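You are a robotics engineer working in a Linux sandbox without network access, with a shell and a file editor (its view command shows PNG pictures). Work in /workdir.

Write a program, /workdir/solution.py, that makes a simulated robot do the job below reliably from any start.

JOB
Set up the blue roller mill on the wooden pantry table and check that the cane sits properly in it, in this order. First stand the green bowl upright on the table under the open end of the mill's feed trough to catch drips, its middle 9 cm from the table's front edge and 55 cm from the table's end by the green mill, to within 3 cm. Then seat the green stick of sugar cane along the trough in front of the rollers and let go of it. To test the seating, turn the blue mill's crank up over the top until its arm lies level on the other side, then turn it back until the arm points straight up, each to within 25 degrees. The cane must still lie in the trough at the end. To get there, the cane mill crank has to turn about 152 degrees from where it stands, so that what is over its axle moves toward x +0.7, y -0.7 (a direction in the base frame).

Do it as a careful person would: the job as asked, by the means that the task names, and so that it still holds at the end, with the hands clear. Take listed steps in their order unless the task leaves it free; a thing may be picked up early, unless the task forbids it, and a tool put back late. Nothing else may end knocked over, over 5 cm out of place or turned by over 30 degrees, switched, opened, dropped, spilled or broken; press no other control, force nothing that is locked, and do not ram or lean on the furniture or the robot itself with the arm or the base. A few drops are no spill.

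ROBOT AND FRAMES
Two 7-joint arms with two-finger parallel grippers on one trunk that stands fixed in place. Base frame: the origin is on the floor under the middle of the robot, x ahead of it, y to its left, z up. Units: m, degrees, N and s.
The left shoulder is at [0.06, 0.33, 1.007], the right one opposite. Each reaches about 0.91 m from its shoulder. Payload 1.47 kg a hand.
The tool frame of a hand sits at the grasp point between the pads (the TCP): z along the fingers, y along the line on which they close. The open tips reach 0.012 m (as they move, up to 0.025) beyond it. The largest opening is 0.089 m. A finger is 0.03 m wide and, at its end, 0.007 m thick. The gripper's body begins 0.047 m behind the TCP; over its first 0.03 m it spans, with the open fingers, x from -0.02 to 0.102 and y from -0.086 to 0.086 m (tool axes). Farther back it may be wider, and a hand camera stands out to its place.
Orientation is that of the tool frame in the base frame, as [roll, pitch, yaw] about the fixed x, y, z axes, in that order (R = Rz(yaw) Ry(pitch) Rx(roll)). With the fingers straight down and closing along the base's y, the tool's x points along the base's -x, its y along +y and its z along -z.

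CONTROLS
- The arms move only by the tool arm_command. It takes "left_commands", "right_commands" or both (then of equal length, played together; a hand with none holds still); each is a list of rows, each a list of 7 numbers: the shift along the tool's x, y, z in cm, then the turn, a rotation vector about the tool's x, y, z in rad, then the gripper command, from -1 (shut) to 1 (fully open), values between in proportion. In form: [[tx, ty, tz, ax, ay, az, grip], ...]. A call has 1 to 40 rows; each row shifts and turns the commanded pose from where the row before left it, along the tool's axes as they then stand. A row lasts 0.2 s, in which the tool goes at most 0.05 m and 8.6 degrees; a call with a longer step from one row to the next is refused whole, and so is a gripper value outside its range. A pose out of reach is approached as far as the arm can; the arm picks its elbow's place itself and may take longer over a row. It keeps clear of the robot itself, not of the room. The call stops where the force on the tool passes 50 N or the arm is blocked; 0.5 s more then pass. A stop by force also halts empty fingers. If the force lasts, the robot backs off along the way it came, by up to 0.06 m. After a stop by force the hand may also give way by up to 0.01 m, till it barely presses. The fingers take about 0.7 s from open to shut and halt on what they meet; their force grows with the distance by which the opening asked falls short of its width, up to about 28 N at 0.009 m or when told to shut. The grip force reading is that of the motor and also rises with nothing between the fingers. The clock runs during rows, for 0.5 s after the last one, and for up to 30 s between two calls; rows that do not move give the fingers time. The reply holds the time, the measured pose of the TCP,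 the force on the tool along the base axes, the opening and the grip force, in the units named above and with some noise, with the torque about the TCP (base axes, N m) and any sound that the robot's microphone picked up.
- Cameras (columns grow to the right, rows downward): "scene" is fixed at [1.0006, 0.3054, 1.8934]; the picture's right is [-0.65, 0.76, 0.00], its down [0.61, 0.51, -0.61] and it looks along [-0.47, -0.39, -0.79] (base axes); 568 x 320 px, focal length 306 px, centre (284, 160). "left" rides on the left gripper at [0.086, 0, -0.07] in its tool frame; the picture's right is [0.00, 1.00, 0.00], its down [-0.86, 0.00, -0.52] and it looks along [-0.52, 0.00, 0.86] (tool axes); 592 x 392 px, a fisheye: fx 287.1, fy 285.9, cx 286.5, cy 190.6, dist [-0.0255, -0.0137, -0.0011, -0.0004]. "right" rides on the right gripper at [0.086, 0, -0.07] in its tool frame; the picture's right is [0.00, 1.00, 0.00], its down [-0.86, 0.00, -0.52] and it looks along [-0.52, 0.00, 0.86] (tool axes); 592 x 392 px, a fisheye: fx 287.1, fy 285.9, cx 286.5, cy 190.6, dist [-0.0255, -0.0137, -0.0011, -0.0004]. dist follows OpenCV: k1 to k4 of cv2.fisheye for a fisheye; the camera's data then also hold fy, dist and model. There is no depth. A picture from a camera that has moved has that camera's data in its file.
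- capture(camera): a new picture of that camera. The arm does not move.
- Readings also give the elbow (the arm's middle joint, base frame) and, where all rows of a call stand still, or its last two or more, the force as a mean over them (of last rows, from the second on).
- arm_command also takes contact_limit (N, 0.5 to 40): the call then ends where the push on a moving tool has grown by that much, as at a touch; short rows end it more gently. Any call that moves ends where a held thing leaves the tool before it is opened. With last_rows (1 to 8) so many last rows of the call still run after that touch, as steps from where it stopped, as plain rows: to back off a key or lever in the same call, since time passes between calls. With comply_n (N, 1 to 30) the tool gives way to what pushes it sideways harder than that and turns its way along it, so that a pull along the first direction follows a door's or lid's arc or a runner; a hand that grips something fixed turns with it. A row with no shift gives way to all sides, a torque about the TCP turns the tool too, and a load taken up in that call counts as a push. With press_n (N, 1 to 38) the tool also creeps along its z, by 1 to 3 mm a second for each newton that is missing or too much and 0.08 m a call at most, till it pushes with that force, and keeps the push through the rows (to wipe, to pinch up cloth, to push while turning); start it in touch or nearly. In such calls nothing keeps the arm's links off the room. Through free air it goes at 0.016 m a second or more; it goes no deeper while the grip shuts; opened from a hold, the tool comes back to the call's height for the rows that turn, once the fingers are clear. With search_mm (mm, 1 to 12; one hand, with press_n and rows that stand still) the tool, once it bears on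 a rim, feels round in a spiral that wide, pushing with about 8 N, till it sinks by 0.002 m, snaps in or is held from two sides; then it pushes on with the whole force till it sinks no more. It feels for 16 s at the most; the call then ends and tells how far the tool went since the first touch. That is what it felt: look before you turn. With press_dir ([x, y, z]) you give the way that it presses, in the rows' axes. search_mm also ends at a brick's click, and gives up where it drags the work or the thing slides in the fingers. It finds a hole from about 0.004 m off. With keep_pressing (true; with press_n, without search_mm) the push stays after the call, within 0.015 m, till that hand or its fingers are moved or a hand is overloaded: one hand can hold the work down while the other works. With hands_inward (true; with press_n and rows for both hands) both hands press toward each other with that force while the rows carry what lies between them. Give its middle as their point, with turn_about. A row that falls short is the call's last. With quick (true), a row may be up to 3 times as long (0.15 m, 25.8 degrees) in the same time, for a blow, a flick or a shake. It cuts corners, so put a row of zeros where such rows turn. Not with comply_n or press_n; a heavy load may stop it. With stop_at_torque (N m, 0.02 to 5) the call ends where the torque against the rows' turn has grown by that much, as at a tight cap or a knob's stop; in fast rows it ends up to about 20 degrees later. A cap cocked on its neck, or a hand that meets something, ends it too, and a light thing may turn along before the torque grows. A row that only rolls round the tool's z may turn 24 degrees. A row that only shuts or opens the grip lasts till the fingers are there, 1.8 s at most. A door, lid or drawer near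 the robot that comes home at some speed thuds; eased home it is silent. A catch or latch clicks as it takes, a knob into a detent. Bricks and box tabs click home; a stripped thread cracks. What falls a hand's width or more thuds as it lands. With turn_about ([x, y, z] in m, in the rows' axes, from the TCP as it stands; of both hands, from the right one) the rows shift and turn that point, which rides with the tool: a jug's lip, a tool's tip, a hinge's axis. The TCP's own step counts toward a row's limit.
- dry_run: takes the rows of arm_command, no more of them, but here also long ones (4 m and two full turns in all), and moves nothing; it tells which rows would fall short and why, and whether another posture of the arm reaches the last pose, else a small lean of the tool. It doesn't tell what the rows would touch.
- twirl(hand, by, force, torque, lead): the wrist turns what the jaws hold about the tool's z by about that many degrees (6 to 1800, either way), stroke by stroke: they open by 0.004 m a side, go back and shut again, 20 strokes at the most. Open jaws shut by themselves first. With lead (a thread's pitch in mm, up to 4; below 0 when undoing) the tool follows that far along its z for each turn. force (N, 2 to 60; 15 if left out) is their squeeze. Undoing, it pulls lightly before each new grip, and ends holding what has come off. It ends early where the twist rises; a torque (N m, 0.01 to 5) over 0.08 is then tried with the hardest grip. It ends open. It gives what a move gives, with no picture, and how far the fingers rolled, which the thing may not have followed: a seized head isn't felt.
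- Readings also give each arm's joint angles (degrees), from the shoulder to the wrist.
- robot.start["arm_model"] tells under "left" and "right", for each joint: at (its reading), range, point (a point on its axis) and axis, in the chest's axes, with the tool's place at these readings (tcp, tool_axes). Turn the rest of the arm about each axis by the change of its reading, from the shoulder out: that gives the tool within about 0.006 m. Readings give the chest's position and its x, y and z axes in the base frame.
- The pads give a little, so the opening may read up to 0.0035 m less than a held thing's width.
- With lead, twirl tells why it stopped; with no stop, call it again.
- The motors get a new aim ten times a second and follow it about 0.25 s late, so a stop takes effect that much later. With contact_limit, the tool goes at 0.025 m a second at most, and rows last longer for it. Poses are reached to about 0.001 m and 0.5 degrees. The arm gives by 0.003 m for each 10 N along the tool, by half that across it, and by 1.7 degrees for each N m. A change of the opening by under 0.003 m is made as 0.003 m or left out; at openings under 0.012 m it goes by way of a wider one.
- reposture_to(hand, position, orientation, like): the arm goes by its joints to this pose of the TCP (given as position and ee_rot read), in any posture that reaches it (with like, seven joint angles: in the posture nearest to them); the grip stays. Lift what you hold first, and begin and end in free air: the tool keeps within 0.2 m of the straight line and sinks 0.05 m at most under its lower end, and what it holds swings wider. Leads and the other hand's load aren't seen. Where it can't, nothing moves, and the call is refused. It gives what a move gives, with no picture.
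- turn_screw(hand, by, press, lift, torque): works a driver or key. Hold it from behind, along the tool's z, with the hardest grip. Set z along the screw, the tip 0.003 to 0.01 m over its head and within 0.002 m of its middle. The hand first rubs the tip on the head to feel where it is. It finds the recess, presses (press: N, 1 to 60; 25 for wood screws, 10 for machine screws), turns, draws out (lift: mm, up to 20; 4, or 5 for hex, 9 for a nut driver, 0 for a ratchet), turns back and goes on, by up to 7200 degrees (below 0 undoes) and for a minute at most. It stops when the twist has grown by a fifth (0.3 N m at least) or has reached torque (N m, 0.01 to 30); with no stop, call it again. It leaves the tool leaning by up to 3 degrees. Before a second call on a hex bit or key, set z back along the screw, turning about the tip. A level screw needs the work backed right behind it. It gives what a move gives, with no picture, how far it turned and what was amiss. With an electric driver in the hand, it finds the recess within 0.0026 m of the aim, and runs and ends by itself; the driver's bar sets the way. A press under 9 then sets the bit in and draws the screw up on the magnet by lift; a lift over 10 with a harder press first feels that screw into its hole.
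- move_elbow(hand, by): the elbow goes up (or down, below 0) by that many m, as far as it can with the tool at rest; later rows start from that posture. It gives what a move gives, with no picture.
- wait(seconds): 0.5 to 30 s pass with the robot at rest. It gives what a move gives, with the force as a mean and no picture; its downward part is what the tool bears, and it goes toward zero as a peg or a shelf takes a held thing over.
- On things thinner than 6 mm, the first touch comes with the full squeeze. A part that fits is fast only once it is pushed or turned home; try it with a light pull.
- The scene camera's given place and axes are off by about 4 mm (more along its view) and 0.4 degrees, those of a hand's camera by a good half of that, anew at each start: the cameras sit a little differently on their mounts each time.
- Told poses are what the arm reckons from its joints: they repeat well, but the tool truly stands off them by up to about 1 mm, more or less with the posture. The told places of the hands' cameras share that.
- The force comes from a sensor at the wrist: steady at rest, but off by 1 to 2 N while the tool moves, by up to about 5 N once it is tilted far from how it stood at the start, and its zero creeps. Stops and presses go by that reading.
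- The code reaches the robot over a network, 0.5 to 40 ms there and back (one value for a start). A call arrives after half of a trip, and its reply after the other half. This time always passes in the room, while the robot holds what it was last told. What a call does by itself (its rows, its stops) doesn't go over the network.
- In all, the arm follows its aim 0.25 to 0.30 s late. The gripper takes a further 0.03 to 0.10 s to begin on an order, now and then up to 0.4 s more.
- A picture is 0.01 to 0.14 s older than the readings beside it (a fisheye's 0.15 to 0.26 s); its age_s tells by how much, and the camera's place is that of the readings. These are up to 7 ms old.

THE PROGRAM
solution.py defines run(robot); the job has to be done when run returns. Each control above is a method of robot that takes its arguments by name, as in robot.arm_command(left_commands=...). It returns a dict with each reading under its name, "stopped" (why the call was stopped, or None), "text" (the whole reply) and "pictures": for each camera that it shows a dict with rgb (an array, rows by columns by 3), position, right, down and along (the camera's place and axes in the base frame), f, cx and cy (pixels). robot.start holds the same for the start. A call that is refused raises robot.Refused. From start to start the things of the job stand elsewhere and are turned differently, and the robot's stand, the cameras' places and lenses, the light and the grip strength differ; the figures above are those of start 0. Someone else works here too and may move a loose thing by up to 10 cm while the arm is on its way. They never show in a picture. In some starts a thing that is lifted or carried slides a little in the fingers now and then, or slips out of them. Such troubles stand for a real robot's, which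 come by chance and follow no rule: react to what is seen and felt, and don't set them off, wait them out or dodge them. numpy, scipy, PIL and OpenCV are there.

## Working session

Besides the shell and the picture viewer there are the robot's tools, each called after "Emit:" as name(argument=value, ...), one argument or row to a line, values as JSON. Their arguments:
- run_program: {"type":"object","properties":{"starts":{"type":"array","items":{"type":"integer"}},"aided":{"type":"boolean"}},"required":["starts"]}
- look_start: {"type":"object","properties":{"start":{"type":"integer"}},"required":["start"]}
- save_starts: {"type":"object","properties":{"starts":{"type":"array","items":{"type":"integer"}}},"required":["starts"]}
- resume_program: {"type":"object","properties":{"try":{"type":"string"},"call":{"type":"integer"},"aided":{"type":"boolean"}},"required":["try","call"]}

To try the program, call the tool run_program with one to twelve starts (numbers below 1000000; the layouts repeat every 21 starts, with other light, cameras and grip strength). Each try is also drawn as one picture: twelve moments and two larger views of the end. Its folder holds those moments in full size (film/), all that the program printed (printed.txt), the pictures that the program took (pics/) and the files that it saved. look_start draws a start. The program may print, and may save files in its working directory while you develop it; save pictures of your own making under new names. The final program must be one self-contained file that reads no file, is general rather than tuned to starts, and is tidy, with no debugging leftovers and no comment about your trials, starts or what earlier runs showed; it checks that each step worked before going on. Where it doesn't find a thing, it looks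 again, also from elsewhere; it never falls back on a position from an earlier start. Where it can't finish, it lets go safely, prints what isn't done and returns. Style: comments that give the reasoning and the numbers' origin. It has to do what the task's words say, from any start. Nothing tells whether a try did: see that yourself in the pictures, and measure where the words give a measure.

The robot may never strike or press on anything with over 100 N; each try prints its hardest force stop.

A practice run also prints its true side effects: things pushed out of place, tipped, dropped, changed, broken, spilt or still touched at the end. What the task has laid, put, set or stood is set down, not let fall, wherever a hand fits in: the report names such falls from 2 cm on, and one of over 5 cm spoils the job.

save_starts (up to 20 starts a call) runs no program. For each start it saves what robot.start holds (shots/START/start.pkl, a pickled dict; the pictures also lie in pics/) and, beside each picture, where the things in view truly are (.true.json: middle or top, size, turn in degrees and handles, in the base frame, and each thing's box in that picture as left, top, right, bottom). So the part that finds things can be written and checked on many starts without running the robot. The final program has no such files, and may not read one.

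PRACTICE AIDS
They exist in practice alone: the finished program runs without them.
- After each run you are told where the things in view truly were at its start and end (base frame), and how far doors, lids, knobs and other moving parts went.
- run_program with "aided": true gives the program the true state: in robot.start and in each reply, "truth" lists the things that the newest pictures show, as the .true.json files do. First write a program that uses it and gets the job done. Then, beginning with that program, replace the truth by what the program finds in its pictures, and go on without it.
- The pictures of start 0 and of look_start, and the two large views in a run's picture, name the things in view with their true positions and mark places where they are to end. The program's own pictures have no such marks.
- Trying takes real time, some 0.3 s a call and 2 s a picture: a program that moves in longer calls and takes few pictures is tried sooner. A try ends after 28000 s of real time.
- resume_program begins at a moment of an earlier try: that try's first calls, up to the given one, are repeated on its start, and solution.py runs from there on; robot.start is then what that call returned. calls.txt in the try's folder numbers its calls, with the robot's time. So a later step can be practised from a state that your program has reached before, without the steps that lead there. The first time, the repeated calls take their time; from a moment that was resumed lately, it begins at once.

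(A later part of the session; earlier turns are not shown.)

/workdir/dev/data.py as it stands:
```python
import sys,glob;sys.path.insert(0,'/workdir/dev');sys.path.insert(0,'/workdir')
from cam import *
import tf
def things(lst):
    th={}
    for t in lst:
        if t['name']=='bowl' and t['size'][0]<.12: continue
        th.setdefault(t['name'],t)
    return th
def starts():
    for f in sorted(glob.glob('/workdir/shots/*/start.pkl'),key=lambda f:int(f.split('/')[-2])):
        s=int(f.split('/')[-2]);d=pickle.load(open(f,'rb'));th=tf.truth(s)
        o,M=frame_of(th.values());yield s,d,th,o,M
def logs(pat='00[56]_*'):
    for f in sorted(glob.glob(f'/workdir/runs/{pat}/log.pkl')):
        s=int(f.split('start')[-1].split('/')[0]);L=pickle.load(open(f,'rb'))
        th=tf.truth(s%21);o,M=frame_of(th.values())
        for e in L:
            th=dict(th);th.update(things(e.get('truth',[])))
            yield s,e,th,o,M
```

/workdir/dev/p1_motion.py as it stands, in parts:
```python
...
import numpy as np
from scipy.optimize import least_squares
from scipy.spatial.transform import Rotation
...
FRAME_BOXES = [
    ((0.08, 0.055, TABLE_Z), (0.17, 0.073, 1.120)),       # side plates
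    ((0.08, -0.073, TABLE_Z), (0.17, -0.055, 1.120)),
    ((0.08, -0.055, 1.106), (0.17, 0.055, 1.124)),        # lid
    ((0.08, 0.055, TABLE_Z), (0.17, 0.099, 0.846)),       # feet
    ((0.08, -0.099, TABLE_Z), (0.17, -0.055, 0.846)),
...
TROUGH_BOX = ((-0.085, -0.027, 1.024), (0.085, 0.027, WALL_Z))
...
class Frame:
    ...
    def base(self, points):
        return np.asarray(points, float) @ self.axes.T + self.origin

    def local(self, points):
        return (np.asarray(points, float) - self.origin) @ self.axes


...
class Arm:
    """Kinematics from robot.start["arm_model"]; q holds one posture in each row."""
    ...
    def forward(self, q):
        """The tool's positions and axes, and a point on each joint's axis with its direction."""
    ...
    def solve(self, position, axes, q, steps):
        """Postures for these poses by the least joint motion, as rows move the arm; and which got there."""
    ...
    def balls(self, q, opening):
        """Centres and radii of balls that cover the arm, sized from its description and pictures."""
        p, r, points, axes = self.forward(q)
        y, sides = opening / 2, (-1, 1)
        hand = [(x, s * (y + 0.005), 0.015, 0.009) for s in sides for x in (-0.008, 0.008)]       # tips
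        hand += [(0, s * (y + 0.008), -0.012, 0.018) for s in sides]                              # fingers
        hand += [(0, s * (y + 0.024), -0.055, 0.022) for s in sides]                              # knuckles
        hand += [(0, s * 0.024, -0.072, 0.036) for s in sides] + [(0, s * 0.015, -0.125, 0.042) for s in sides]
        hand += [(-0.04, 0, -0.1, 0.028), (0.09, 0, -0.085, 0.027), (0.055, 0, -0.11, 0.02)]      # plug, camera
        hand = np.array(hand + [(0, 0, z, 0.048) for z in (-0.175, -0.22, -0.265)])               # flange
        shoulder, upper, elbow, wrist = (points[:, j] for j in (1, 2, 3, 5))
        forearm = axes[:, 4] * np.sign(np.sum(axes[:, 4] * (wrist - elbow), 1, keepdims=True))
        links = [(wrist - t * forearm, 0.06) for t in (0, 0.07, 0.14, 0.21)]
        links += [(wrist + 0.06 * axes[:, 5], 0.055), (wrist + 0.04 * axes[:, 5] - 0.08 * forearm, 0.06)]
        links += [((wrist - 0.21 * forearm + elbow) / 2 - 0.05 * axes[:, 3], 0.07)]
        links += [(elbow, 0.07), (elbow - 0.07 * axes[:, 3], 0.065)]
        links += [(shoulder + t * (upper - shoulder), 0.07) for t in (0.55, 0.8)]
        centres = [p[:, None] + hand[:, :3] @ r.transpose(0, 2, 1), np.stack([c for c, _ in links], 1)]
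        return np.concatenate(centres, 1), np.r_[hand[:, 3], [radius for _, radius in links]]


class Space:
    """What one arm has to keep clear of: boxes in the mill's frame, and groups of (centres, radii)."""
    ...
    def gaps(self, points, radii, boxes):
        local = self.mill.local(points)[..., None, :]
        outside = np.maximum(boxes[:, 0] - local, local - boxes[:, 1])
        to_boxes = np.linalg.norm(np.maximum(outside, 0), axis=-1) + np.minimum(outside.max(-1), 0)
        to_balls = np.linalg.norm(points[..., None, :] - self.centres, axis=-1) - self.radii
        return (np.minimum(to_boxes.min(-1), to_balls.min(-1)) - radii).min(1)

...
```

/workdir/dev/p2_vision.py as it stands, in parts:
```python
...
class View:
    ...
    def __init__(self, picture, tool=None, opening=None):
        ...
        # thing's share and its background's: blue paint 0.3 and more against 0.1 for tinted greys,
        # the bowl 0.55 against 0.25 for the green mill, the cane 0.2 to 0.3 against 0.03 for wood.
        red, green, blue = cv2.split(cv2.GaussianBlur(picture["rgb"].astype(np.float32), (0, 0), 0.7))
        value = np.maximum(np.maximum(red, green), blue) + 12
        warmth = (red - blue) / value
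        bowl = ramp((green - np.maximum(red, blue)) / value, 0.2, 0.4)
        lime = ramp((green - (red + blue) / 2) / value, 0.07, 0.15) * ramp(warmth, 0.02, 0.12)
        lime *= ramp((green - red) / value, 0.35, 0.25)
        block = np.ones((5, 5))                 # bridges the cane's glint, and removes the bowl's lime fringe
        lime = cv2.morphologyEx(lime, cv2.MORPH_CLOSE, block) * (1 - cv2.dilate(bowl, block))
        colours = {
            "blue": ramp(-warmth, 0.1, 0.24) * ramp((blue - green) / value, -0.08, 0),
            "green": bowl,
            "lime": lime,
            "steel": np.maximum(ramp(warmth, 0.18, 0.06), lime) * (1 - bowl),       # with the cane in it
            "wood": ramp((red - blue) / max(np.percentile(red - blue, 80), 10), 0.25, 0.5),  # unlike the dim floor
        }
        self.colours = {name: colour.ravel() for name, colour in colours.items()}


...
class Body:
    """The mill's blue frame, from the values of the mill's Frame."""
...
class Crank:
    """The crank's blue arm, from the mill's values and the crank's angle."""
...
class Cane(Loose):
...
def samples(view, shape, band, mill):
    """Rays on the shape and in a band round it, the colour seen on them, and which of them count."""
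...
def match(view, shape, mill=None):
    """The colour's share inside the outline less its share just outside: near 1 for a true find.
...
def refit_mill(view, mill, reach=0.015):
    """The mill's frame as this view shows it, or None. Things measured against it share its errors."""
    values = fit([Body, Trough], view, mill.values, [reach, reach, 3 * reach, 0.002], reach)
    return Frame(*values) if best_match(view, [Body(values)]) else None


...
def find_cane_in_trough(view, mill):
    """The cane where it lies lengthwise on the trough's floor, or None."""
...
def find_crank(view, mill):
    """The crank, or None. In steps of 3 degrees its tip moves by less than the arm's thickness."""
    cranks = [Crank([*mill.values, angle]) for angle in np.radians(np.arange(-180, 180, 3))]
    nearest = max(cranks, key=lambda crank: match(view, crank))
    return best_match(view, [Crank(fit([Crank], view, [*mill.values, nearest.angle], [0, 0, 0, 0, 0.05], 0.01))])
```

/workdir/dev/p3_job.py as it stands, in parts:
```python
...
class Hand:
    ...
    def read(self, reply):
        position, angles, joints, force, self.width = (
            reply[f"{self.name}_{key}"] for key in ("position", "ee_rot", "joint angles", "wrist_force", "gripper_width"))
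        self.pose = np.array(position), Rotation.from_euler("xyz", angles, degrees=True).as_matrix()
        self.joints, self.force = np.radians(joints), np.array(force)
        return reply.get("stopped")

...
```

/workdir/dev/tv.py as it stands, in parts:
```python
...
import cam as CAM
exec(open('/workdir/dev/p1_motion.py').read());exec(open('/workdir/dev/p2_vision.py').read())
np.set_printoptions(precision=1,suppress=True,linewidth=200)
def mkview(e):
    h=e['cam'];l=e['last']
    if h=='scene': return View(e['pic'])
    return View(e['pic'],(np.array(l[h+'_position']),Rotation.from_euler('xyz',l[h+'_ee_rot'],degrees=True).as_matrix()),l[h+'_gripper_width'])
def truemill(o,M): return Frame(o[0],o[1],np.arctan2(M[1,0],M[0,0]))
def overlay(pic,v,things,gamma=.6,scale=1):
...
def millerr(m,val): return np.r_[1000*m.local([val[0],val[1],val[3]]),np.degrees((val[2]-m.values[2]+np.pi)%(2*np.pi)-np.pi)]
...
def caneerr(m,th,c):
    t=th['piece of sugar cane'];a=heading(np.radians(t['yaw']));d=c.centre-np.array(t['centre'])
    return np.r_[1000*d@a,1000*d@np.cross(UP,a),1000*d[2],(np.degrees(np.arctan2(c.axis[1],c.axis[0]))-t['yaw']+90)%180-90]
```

View /tmp/z.png

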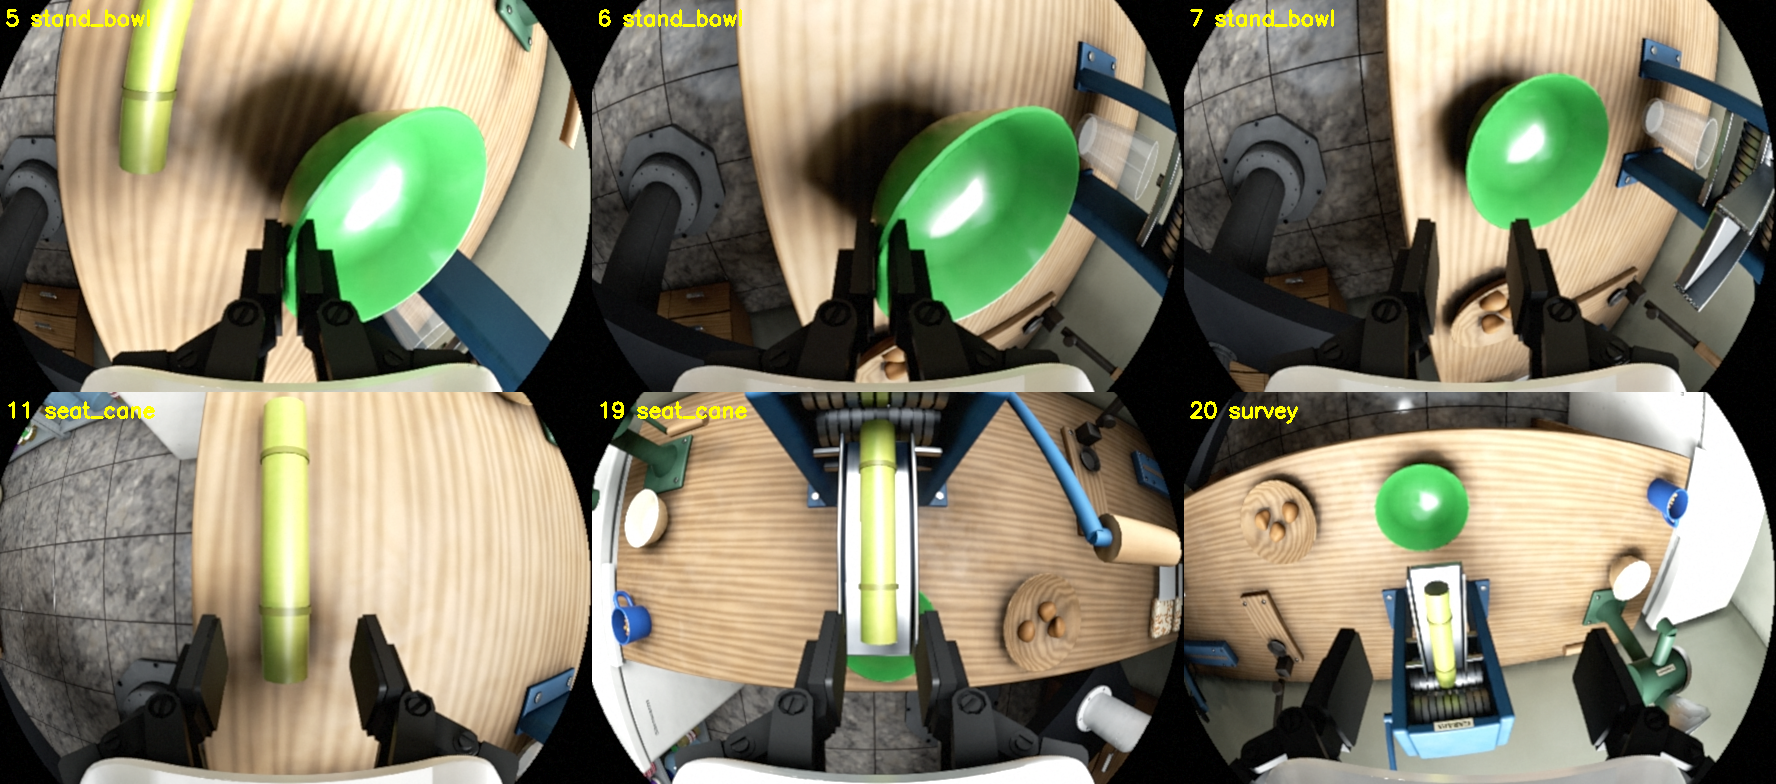

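```bash
cd /workdir && cat > /tmp/a.py <<'E'
exec(open('/workdir/dev/tv.py').read())
L=pickle.load(open('/workdir/runs/007_start0/log.pkl','rb'))
e=L[20];v=mkview(e)
im=e['pic']['rgb'][:,:,::-1];l=(255*v.colours['lime'].reshape(v.size)).astype(np.uint8)
c=lambda a:cv2.resize(a[160:330,200:310],None,fx=4,fy=4,interpolation=cv2.INTER_NEAREST)
f=cv2.imread('/workdir/runs/007_start0/film/04_66s.png');f2=cv2.imread('/workdir/runs/007_start0/film/05_87s.png');print(f.shape)
h=680
cv2.imwrite('/tmp/z.png',np.hstack([c(im),c(np.dstack([l]*3)),cv2.resize(f2,(f2.shape[1]*h//f2.shape[0],h))]))
for r in range(196,296,8): print(r,e['pic']['rgb'][r,254+(r-196)//10])
E
python3 /tmp/a.py
```

```text
(400, 640, 3)
196 [43 48 30]
204 [243 244 220]
212 [255 255 249]
220 [255 255 240]
228 [255 255 228]
236 [255 254 216]
244 [255 255 224]
252 [254 254 216]
260 [255 255 209]
268 [254 255 200]
276 [255 255 179]
284 [245 255 144]
292 [137 155  70]
```

View /tmp/z.png

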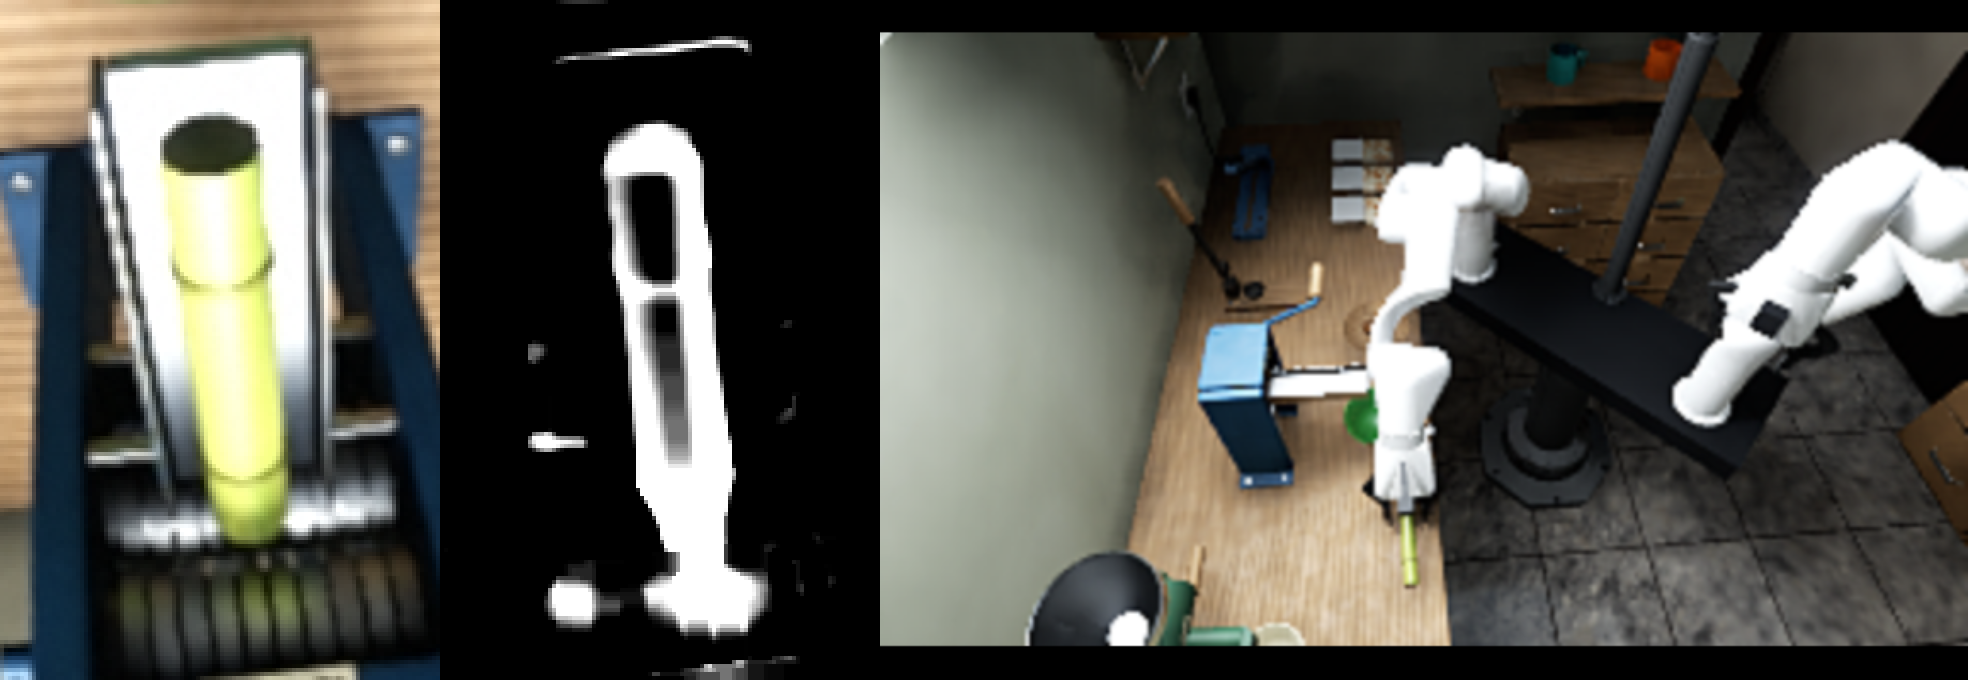

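```bash
cd /workdir && sed -n 40,46p runs/007_start0/calls.txt | cut -c1-400; cat > /tmp/a.py <<'E'
exec(open('/workdir/dev/tv.py').read())
L=pickle.load(open('/workdir/runs/007_start0/log.pkl','rb'))
S={s:(d,th,o,M) for s,d,th,o,M in starts() if s==0}
d,th,o,M=S[0];m=truemill(o,M);arm=Arm(d,'right')
for i,tgt in((11,[-138,170,885]),(15,[-137,177,872])):
    l=L[i]['last'];q=np.radians(l['right_joint angles'])[None]
    p,r,pts,ax=arm.forward(q)
    q,_=arm.solve(m.base(np.array(tgt)/1000)[None],r,q,5)
    p,r,pts,ax=arm.forward(q);print('q',np.degrees(q))
    print((1000*m.local(pts[0])).round(), (ax[0]@m.axes).round(2))
    c,rad=arm.balls(q,.055);sp=Space(arm,m,FRAME_BOXES,[(np.array([[9,9,9.]]),.01)],None)
    print([round(1000*sp.gaps(c[:,k:k+1],rad[k:k+1],np.array([TROUGH_BOX]))[0]) for k in range(len(rad))])
print(np.degrees(arm.low),np.degrees(arm.high))
E
python3 /tmp/a.py; ls runs/007_start0/pics | head -50 | tr '\n' ' '
```

```text
40 57.1 s arm_command
41 58.1 s wait
42 58.1 s capture
43 60.3 s arm_command
44 63.2 s arm_command
45 65.5 s reposture_to
46 67.4 s reposture_to
q [[ 14.3  42.3  15.9  83.   -0.4  27.6 -21.1]]
[[-355. -541. 1007.]
 [-355. -541. 1007.]
 [-255. -371. 1224.]
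 [-248. -332. 1190.]
 [-166.  -15. 1063.]
 [-166.  -15. 1063.]
 [-138.   95. 1015.]] [[ 0.   0.   1. ]
 [-0.9  0.5  0. ]
 [ 0.3  0.6  0.7]
 [-0.9  0.3  0.2]
 [ 0.2  0.8 -0.6]
 [-0.9  0.3  0.2]
 [ 0.   0.5 -0.9]]
[220, 223, 204, 208, 190, 171, 159, 125, 117, 99, 68, 52, 79, 160, 127, 29, 22, 41, 23, 58, 115, 179, 85, 95, 225, 305, 301, 409, 375]
q [[ 18.7  44.2  10.7  81.    5.4  27.  -24.3]]
[[-355. -541. 1007.]
 [-355. -541. 1007.]
 [-265. -358. 1217.]
 [-257. -320. 1181.]
 [-170.   -6. 1051.]
 [-170.   -6. 1051.]
 [-138.  102. 1002.]] [[ 0.   0.   1. ]
 [-0.9  0.4  0. ]
 [ 0.3  0.6  0.7]
 [-0.9  0.3  0.1]
 [ 0.2  0.8 -0.6]
 [-0.9  0.4  0.2]
 [ 0.   0.5 -0.9]]
[233, 236, 218, 222, 202, 184, 170, 139, 128, 112, 77, 63, 92, 168, 135, 34, 21, 32, 25, 54, 108, 171, 85, 92, 216, 297, 292, 405, 367]
[-175. -116. -175.   -3. -175.  -95. -175.] [175. 118. 175. 181. 175. 178. 175.]
000_left.json 000_left.png 000_right.json 000_right.png 000_scene.json 000_scene.png 001_scene.json 001_scene.png 005_right.json 005_right.png 010_right.json 010_right.png 014_right.json 014_right.png 017_right.json 017_right.png 023_right.json 023_right.png 027_right.json 027_right.png 033_right.json 033_right.png 038_right.json 038_right.png 044_right.json 044_right.png 048_right.json 048_right.png 051_right.json 051_right.png 060_right.json 060_right.png 066_right.json 066_right.png 070_right.json 070_right.png 073_right.json 073_right.png 080_right.json 080_right.png 084_right.json 084_right.png 087_right.json 087_right.png 093_right.json 093_right.png 136_right.json 136_right.png 139_right.json 139_right.png 
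```

```bash
cd /workdir && cat > dev/carve.py <<'E'
exec(open('/workdir/dev/tv.py').read())
S={s:(d,th,o,M) for s,d,th,o,M in starts()}
obs=[]
for s,(d,th,o,M) in S.items():
    for h in('right','left'): obs.append((Arm(d,h),np.radians(d[h+'_joint angles']),d['pictures']['scene']))
for s,e,th,o,M in logs():
    if e['cam']=='scene':
        for h in('right','left'):
            a=Arm(S[s][0],h);q=np.radians(e['last'][h+'_joint angles'])
            if np.abs(q-a.home).max()>.1: obs+= [(a,q,e['pic'])]*2
print(len(obs))
g=np.arange(-.4,.1601,.008);w=np.arange(-.16,.1601,.008)
links={'L3':(3,2,3),'L4':(5,4,3),'L5':(5,4,5),'L6':(5,6,5)}
out=[]
for name,(po,a1,a2) in links.items():
    gg=g if name!='L6' else g+.24
    V=np.stack(np.meshgrid(gg,w,w,indexing='ij'),-1);P=V.reshape(-1,3);hitc=np.zeros(len(P));n=np.zeros(len(P))
    for arm,q,pic in obs:
        p,r,pts,ax=arm.forward(q[None]);pts=pts[0];ax=ax[0]
        R=np.c_[ax[a1],ax[a2],np.cross(ax[a1],ax[a2])];X=P@R.T+pts[po]
        d=(X-pic['position'])@np.array([pic['right'],pic['down'],pic['along']]).T
        u=(pic['f']*d[:,0]/d[:,2]+pic['cx']).round().astype(int);v=(pic['f']*d[:,1]/d[:,2]+pic['cy']).round().astype(int)
        im=pic['rgb'].astype(float);mx=im.max(2);white=(mx>130)&((mx-im.min(2))<.22*mx)
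        ok=(u>=0)&(v>=0)&(u<im.shape[1])&(v<im.shape[0])&(d[:,2]>0)
        n+=ok;hitc[ok]+=white[v[ok],u[ok]]
    F=(hitc/np.maximum(n,1)).reshape(V.shape[:3]);np.save(f'/tmp/{name}.npy',F)
    row=[]
    for axx in(2,1):
        im=(255*np.clip((F.max(axx)-.6)/.4,0,1)).astype(np.uint8).T
        im=cv2.cvtColor(cv2.resize(im,None,fx=8,fy=8,interpolation=cv2.INTER_NEAREST),cv2.COLOR_GRAY2BGR)
        for x in np.arange(-.4,.45,.05):
            c=int(round((x-gg[0])*1000+4));cv2.line(im,(c,0),(c,999),(0,0,255) if abs(x)<1e-6 else (0,120,0),1)
        for y in np.arange(-.15,.16,.05):
            c=int(round((y+.16)*1000+4));cv2.line(im,(0,c),(999,c),(0,0,255) if abs(y)<1e-6 else (0,120,0),1)
        cv2.putText(im,name+(' down=axis%d'%(a2+1) if axx==2 else ' down=cross')+' right=axis%d'%(a1+1),(5,20),0,.6,(0,255,255),1);row.append(im)
    out.append(np.hstack(row))
cv2.imwrite('/tmp/z.png',np.vstack(out))
E
time python3 dev/carve.py
```

```text
234
real	0m29.313s
user	0m55.725s
sys	0m1.148s
```

View /tmp/z.png

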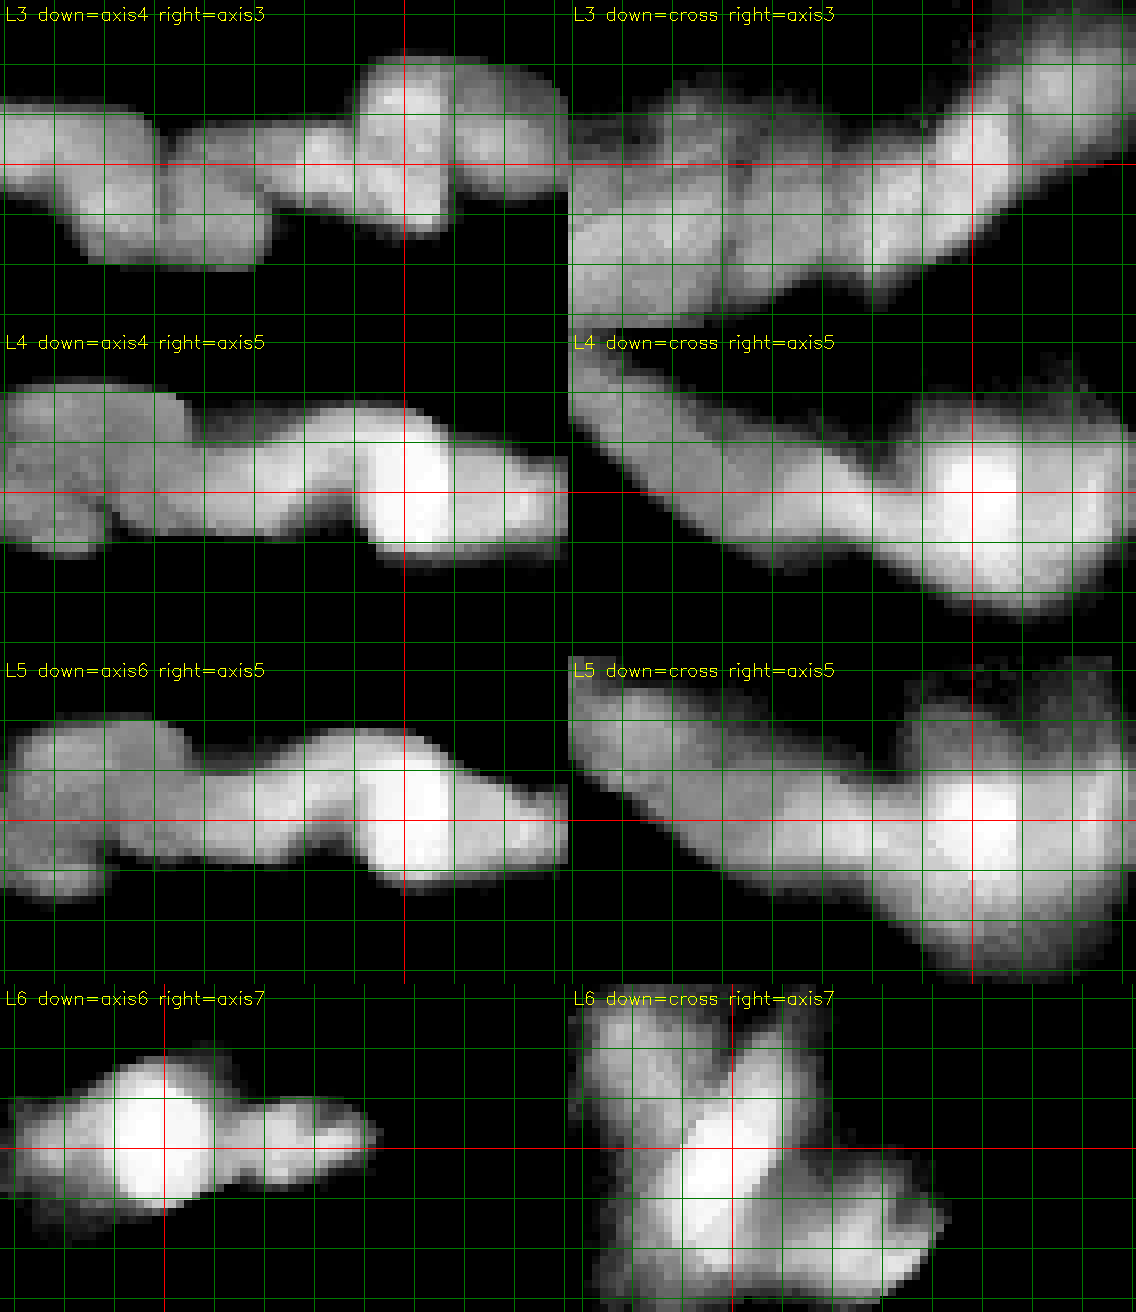

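```bash
cd /workdir && python3 - <<'E'
import re
def sub(f,a,b):
    s=open(f).read();assert s.count(a)==1,(f,a,s.count(a));open(f,'w').write(s.replace(a,b))
f='dev/p1_motion.py'
sub(f,"""        links = [(wrist - t * forearm, 0.06) for t in (0, 0.07, 0.14, 0.21)]
        links += [(wrist + 0.06 * axes[:, 5], 0.055), (wrist + 0.04 * axes[:, 5] - 0.08 * forearm, 0.06)]
        links += [((wrist - 0.21 * forearm + elbow) / 2 - 0.05 * axes[:, 3], 0.07)]
        links += [(elbow, 0.07), (elbow - 0.07 * axes[:, 3], 0.065)]
        links += [(shoulder + t * (upper - shoulder), 0.07) for t in (0.55, 0.8)]
""","""        links = [(wrist - back * forearm + side * axes[:, 5], radius) for back, side, radius in (
            (0, 0.025, 0.058), (0, -0.05, 0.058), (0.06, -0.045, 0.052), (0.07, 0.01, 0.052),   # it bulges to one side
            (0.11, -0.03, 0.052), (0.15, 0, 0.056), (0.21, 0, 0.06))]
        links += [((wrist - 0.21 * forearm + elbow) / 2 - 0.05 * axes[:, 3], 0.07)]
        links += [(elbow + 0.02 * axes[:, 3], 0.07), (elbow - 0.065 * axes[:, 3], 0.068)]
        links += [(shoulder + t * (upper - shoulder) + side * axes[:, 1], 0.07) for t, side in ((0.55, 0.05), (0.8, 0))]
""")
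sub(f,"from scipy.optimize import","from scipy.ndimage import binary_fill_holes\nfrom scipy.optimize import")
f='dev/p2_vision.py'
sub(f,"""        block = np.ones((5, 5))                 # bridges the cane's glint, and removes the bowl's lime fringe
        lime = cv2.morphologyEx(lime, cv2.MORPH_CLOSE, block) * (1 - cv2.dilate(bowl, block))
""","""        block = np.ones((5, 5))                 # bridges the cane's glint, and removes the bowl's lime fringe
        lime = cv2.morphologyEx(lime, cv2.MORPH_CLOSE, block) * (1 - cv2.dilate(bowl, block))
        lime[binary_fill_holes(lime > 0.8) & (green > 240)] = 1     # a wide glint is burnt out to white
""")
E
cat > /tmp/a.py <<'E'
exec(open('/workdir/dev/tv.py').read())
for s,e,th,o,M in logs('007*'):
    if e['tag']=='survey' and th['piece of sugar cane']['centre'][2]>1:
        v=mkview(e);m=truemill(o,M);mm=refit_mill(v,m,.03);c=find_cane_in_trough(v,mm);k=find_crank(v,mm)
        print(millerr(m,mm.values),caneerr(m,th,c),match(v,c,mm),k and np.degrees(k.angle),th['cane mill crank']['now']-180)
cv2.imwrite('/tmp/z.png',overlay(e['pic'],v,[c,Body(mm.values)],1,2))
E
python3 /tmp/a.py
```

```text
[-5.  -1.7  3.2 -0.3] [-62.9   1.6   3.2   0.3] 0.81152856 31.647677429126123 19.599999999999994
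[-4.8 -1.2  3.  -0.4] [-63.8   1.4   3.    0.3] 0.8030447 29.470170850779883 19.599999999999994
[-5.1 -1.5  3.3 -0.4] [-62.    1.5   3.3   0.2] 0.8520819 30.400126029381564 19.599999999999994
[-5.4 -1.4  3.6 -0.4] [-62.7   1.5   3.6   1.1] 0.83379525 30.526119152667924 19.599999999999994
[-5.2 -1.4  3.4 -0.5] [-60.9   1.9   3.4   0.3] 0.8344473 34.398775558494805 19.599999999999994
[-5.  -1.5  3.  -0.4] [-55.9   1.6   3.    0.4] 0.8551166 28.165005304777164 19.599999999999994
[-4.6 -1.5  3.5 -0.4] [-48.6   1.9   3.5  -0.7] 0.81635016 29.80308286020429 19.599999999999994
```

View /tmp/z.png

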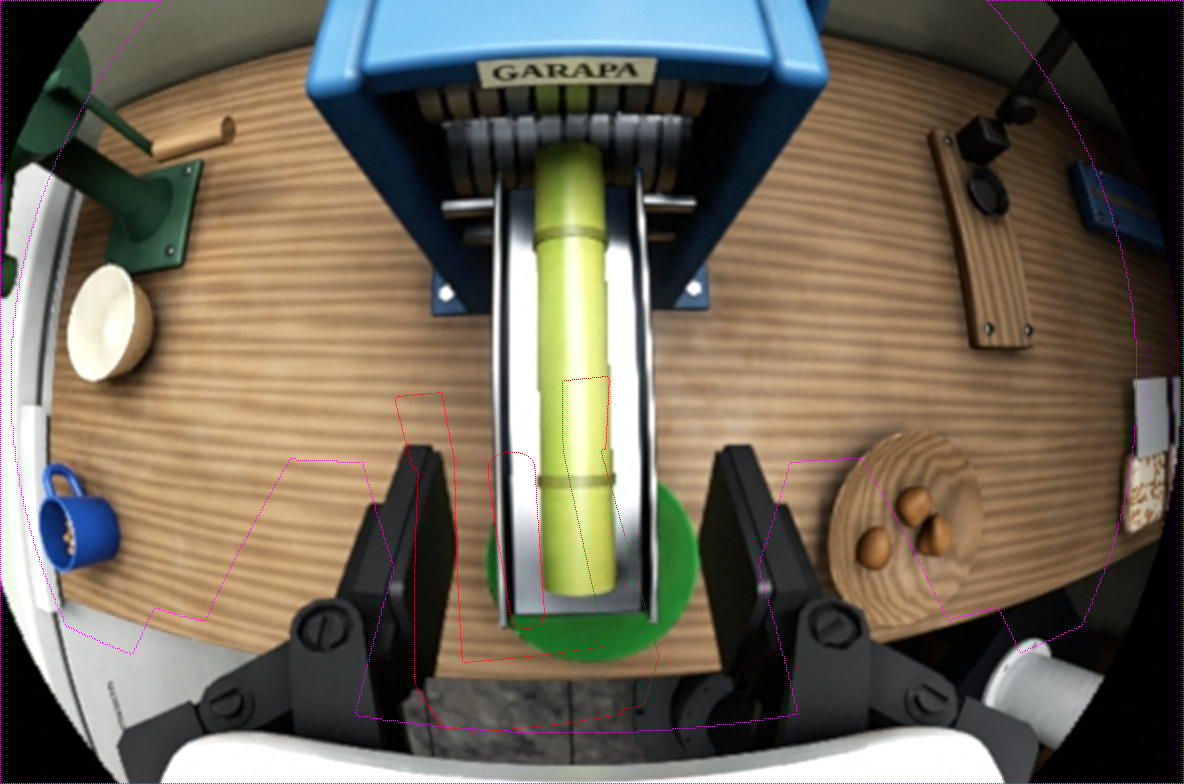

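```bash
cd /workdir && cat > /tmp/a.py <<'E'
exec(open('/workdir/dev/tv.py').read())
for s,e,th,o,M in logs('007*'):
    if e['tag']=='survey' and th['piece of sugar cane']['centre'][2]>1:
        v=mkview(e);m=truemill(o,M);mm=refit_mill(v,m,.03);c=find_cane_in_trough(v,mm);k=find_crank(v,mm)
        break
tc=Cane([*mm.base([.011,-.001,1.04]),*mm.inward]);print(match(v,tc,mm),match(v,c,mm))
tk=Crank([*mm.values,np.radians(19.6)]);print(match(v,tk),match(v,k))
l=(255*v.colours['lime'].reshape(v.size)).astype(np.uint8)
a=overlay(e['pic'],v,[c,k],1,4)[640:1568,720:1400];b=overlay(dict(rgb=np.dstack([l]*3)),v,[tc,tk],1,4)[640:1568,720:1400]
rays,seen,shown=samples(v,tc,.02,mm)
idx=[np.argmax(v.rays@r) for r in rays[~shown]]
for i in idx: cv2.circle(b,(i%592*4-720+2,i//592*4-640+2),2,(255,128,0),-1)
cv2.imwrite('/tmp/z.png',np.hstack([a,b]))
E
python3 /tmp/a.py
```

```text
0.86400396 0.81152856
0.8684762 0.9408034
```

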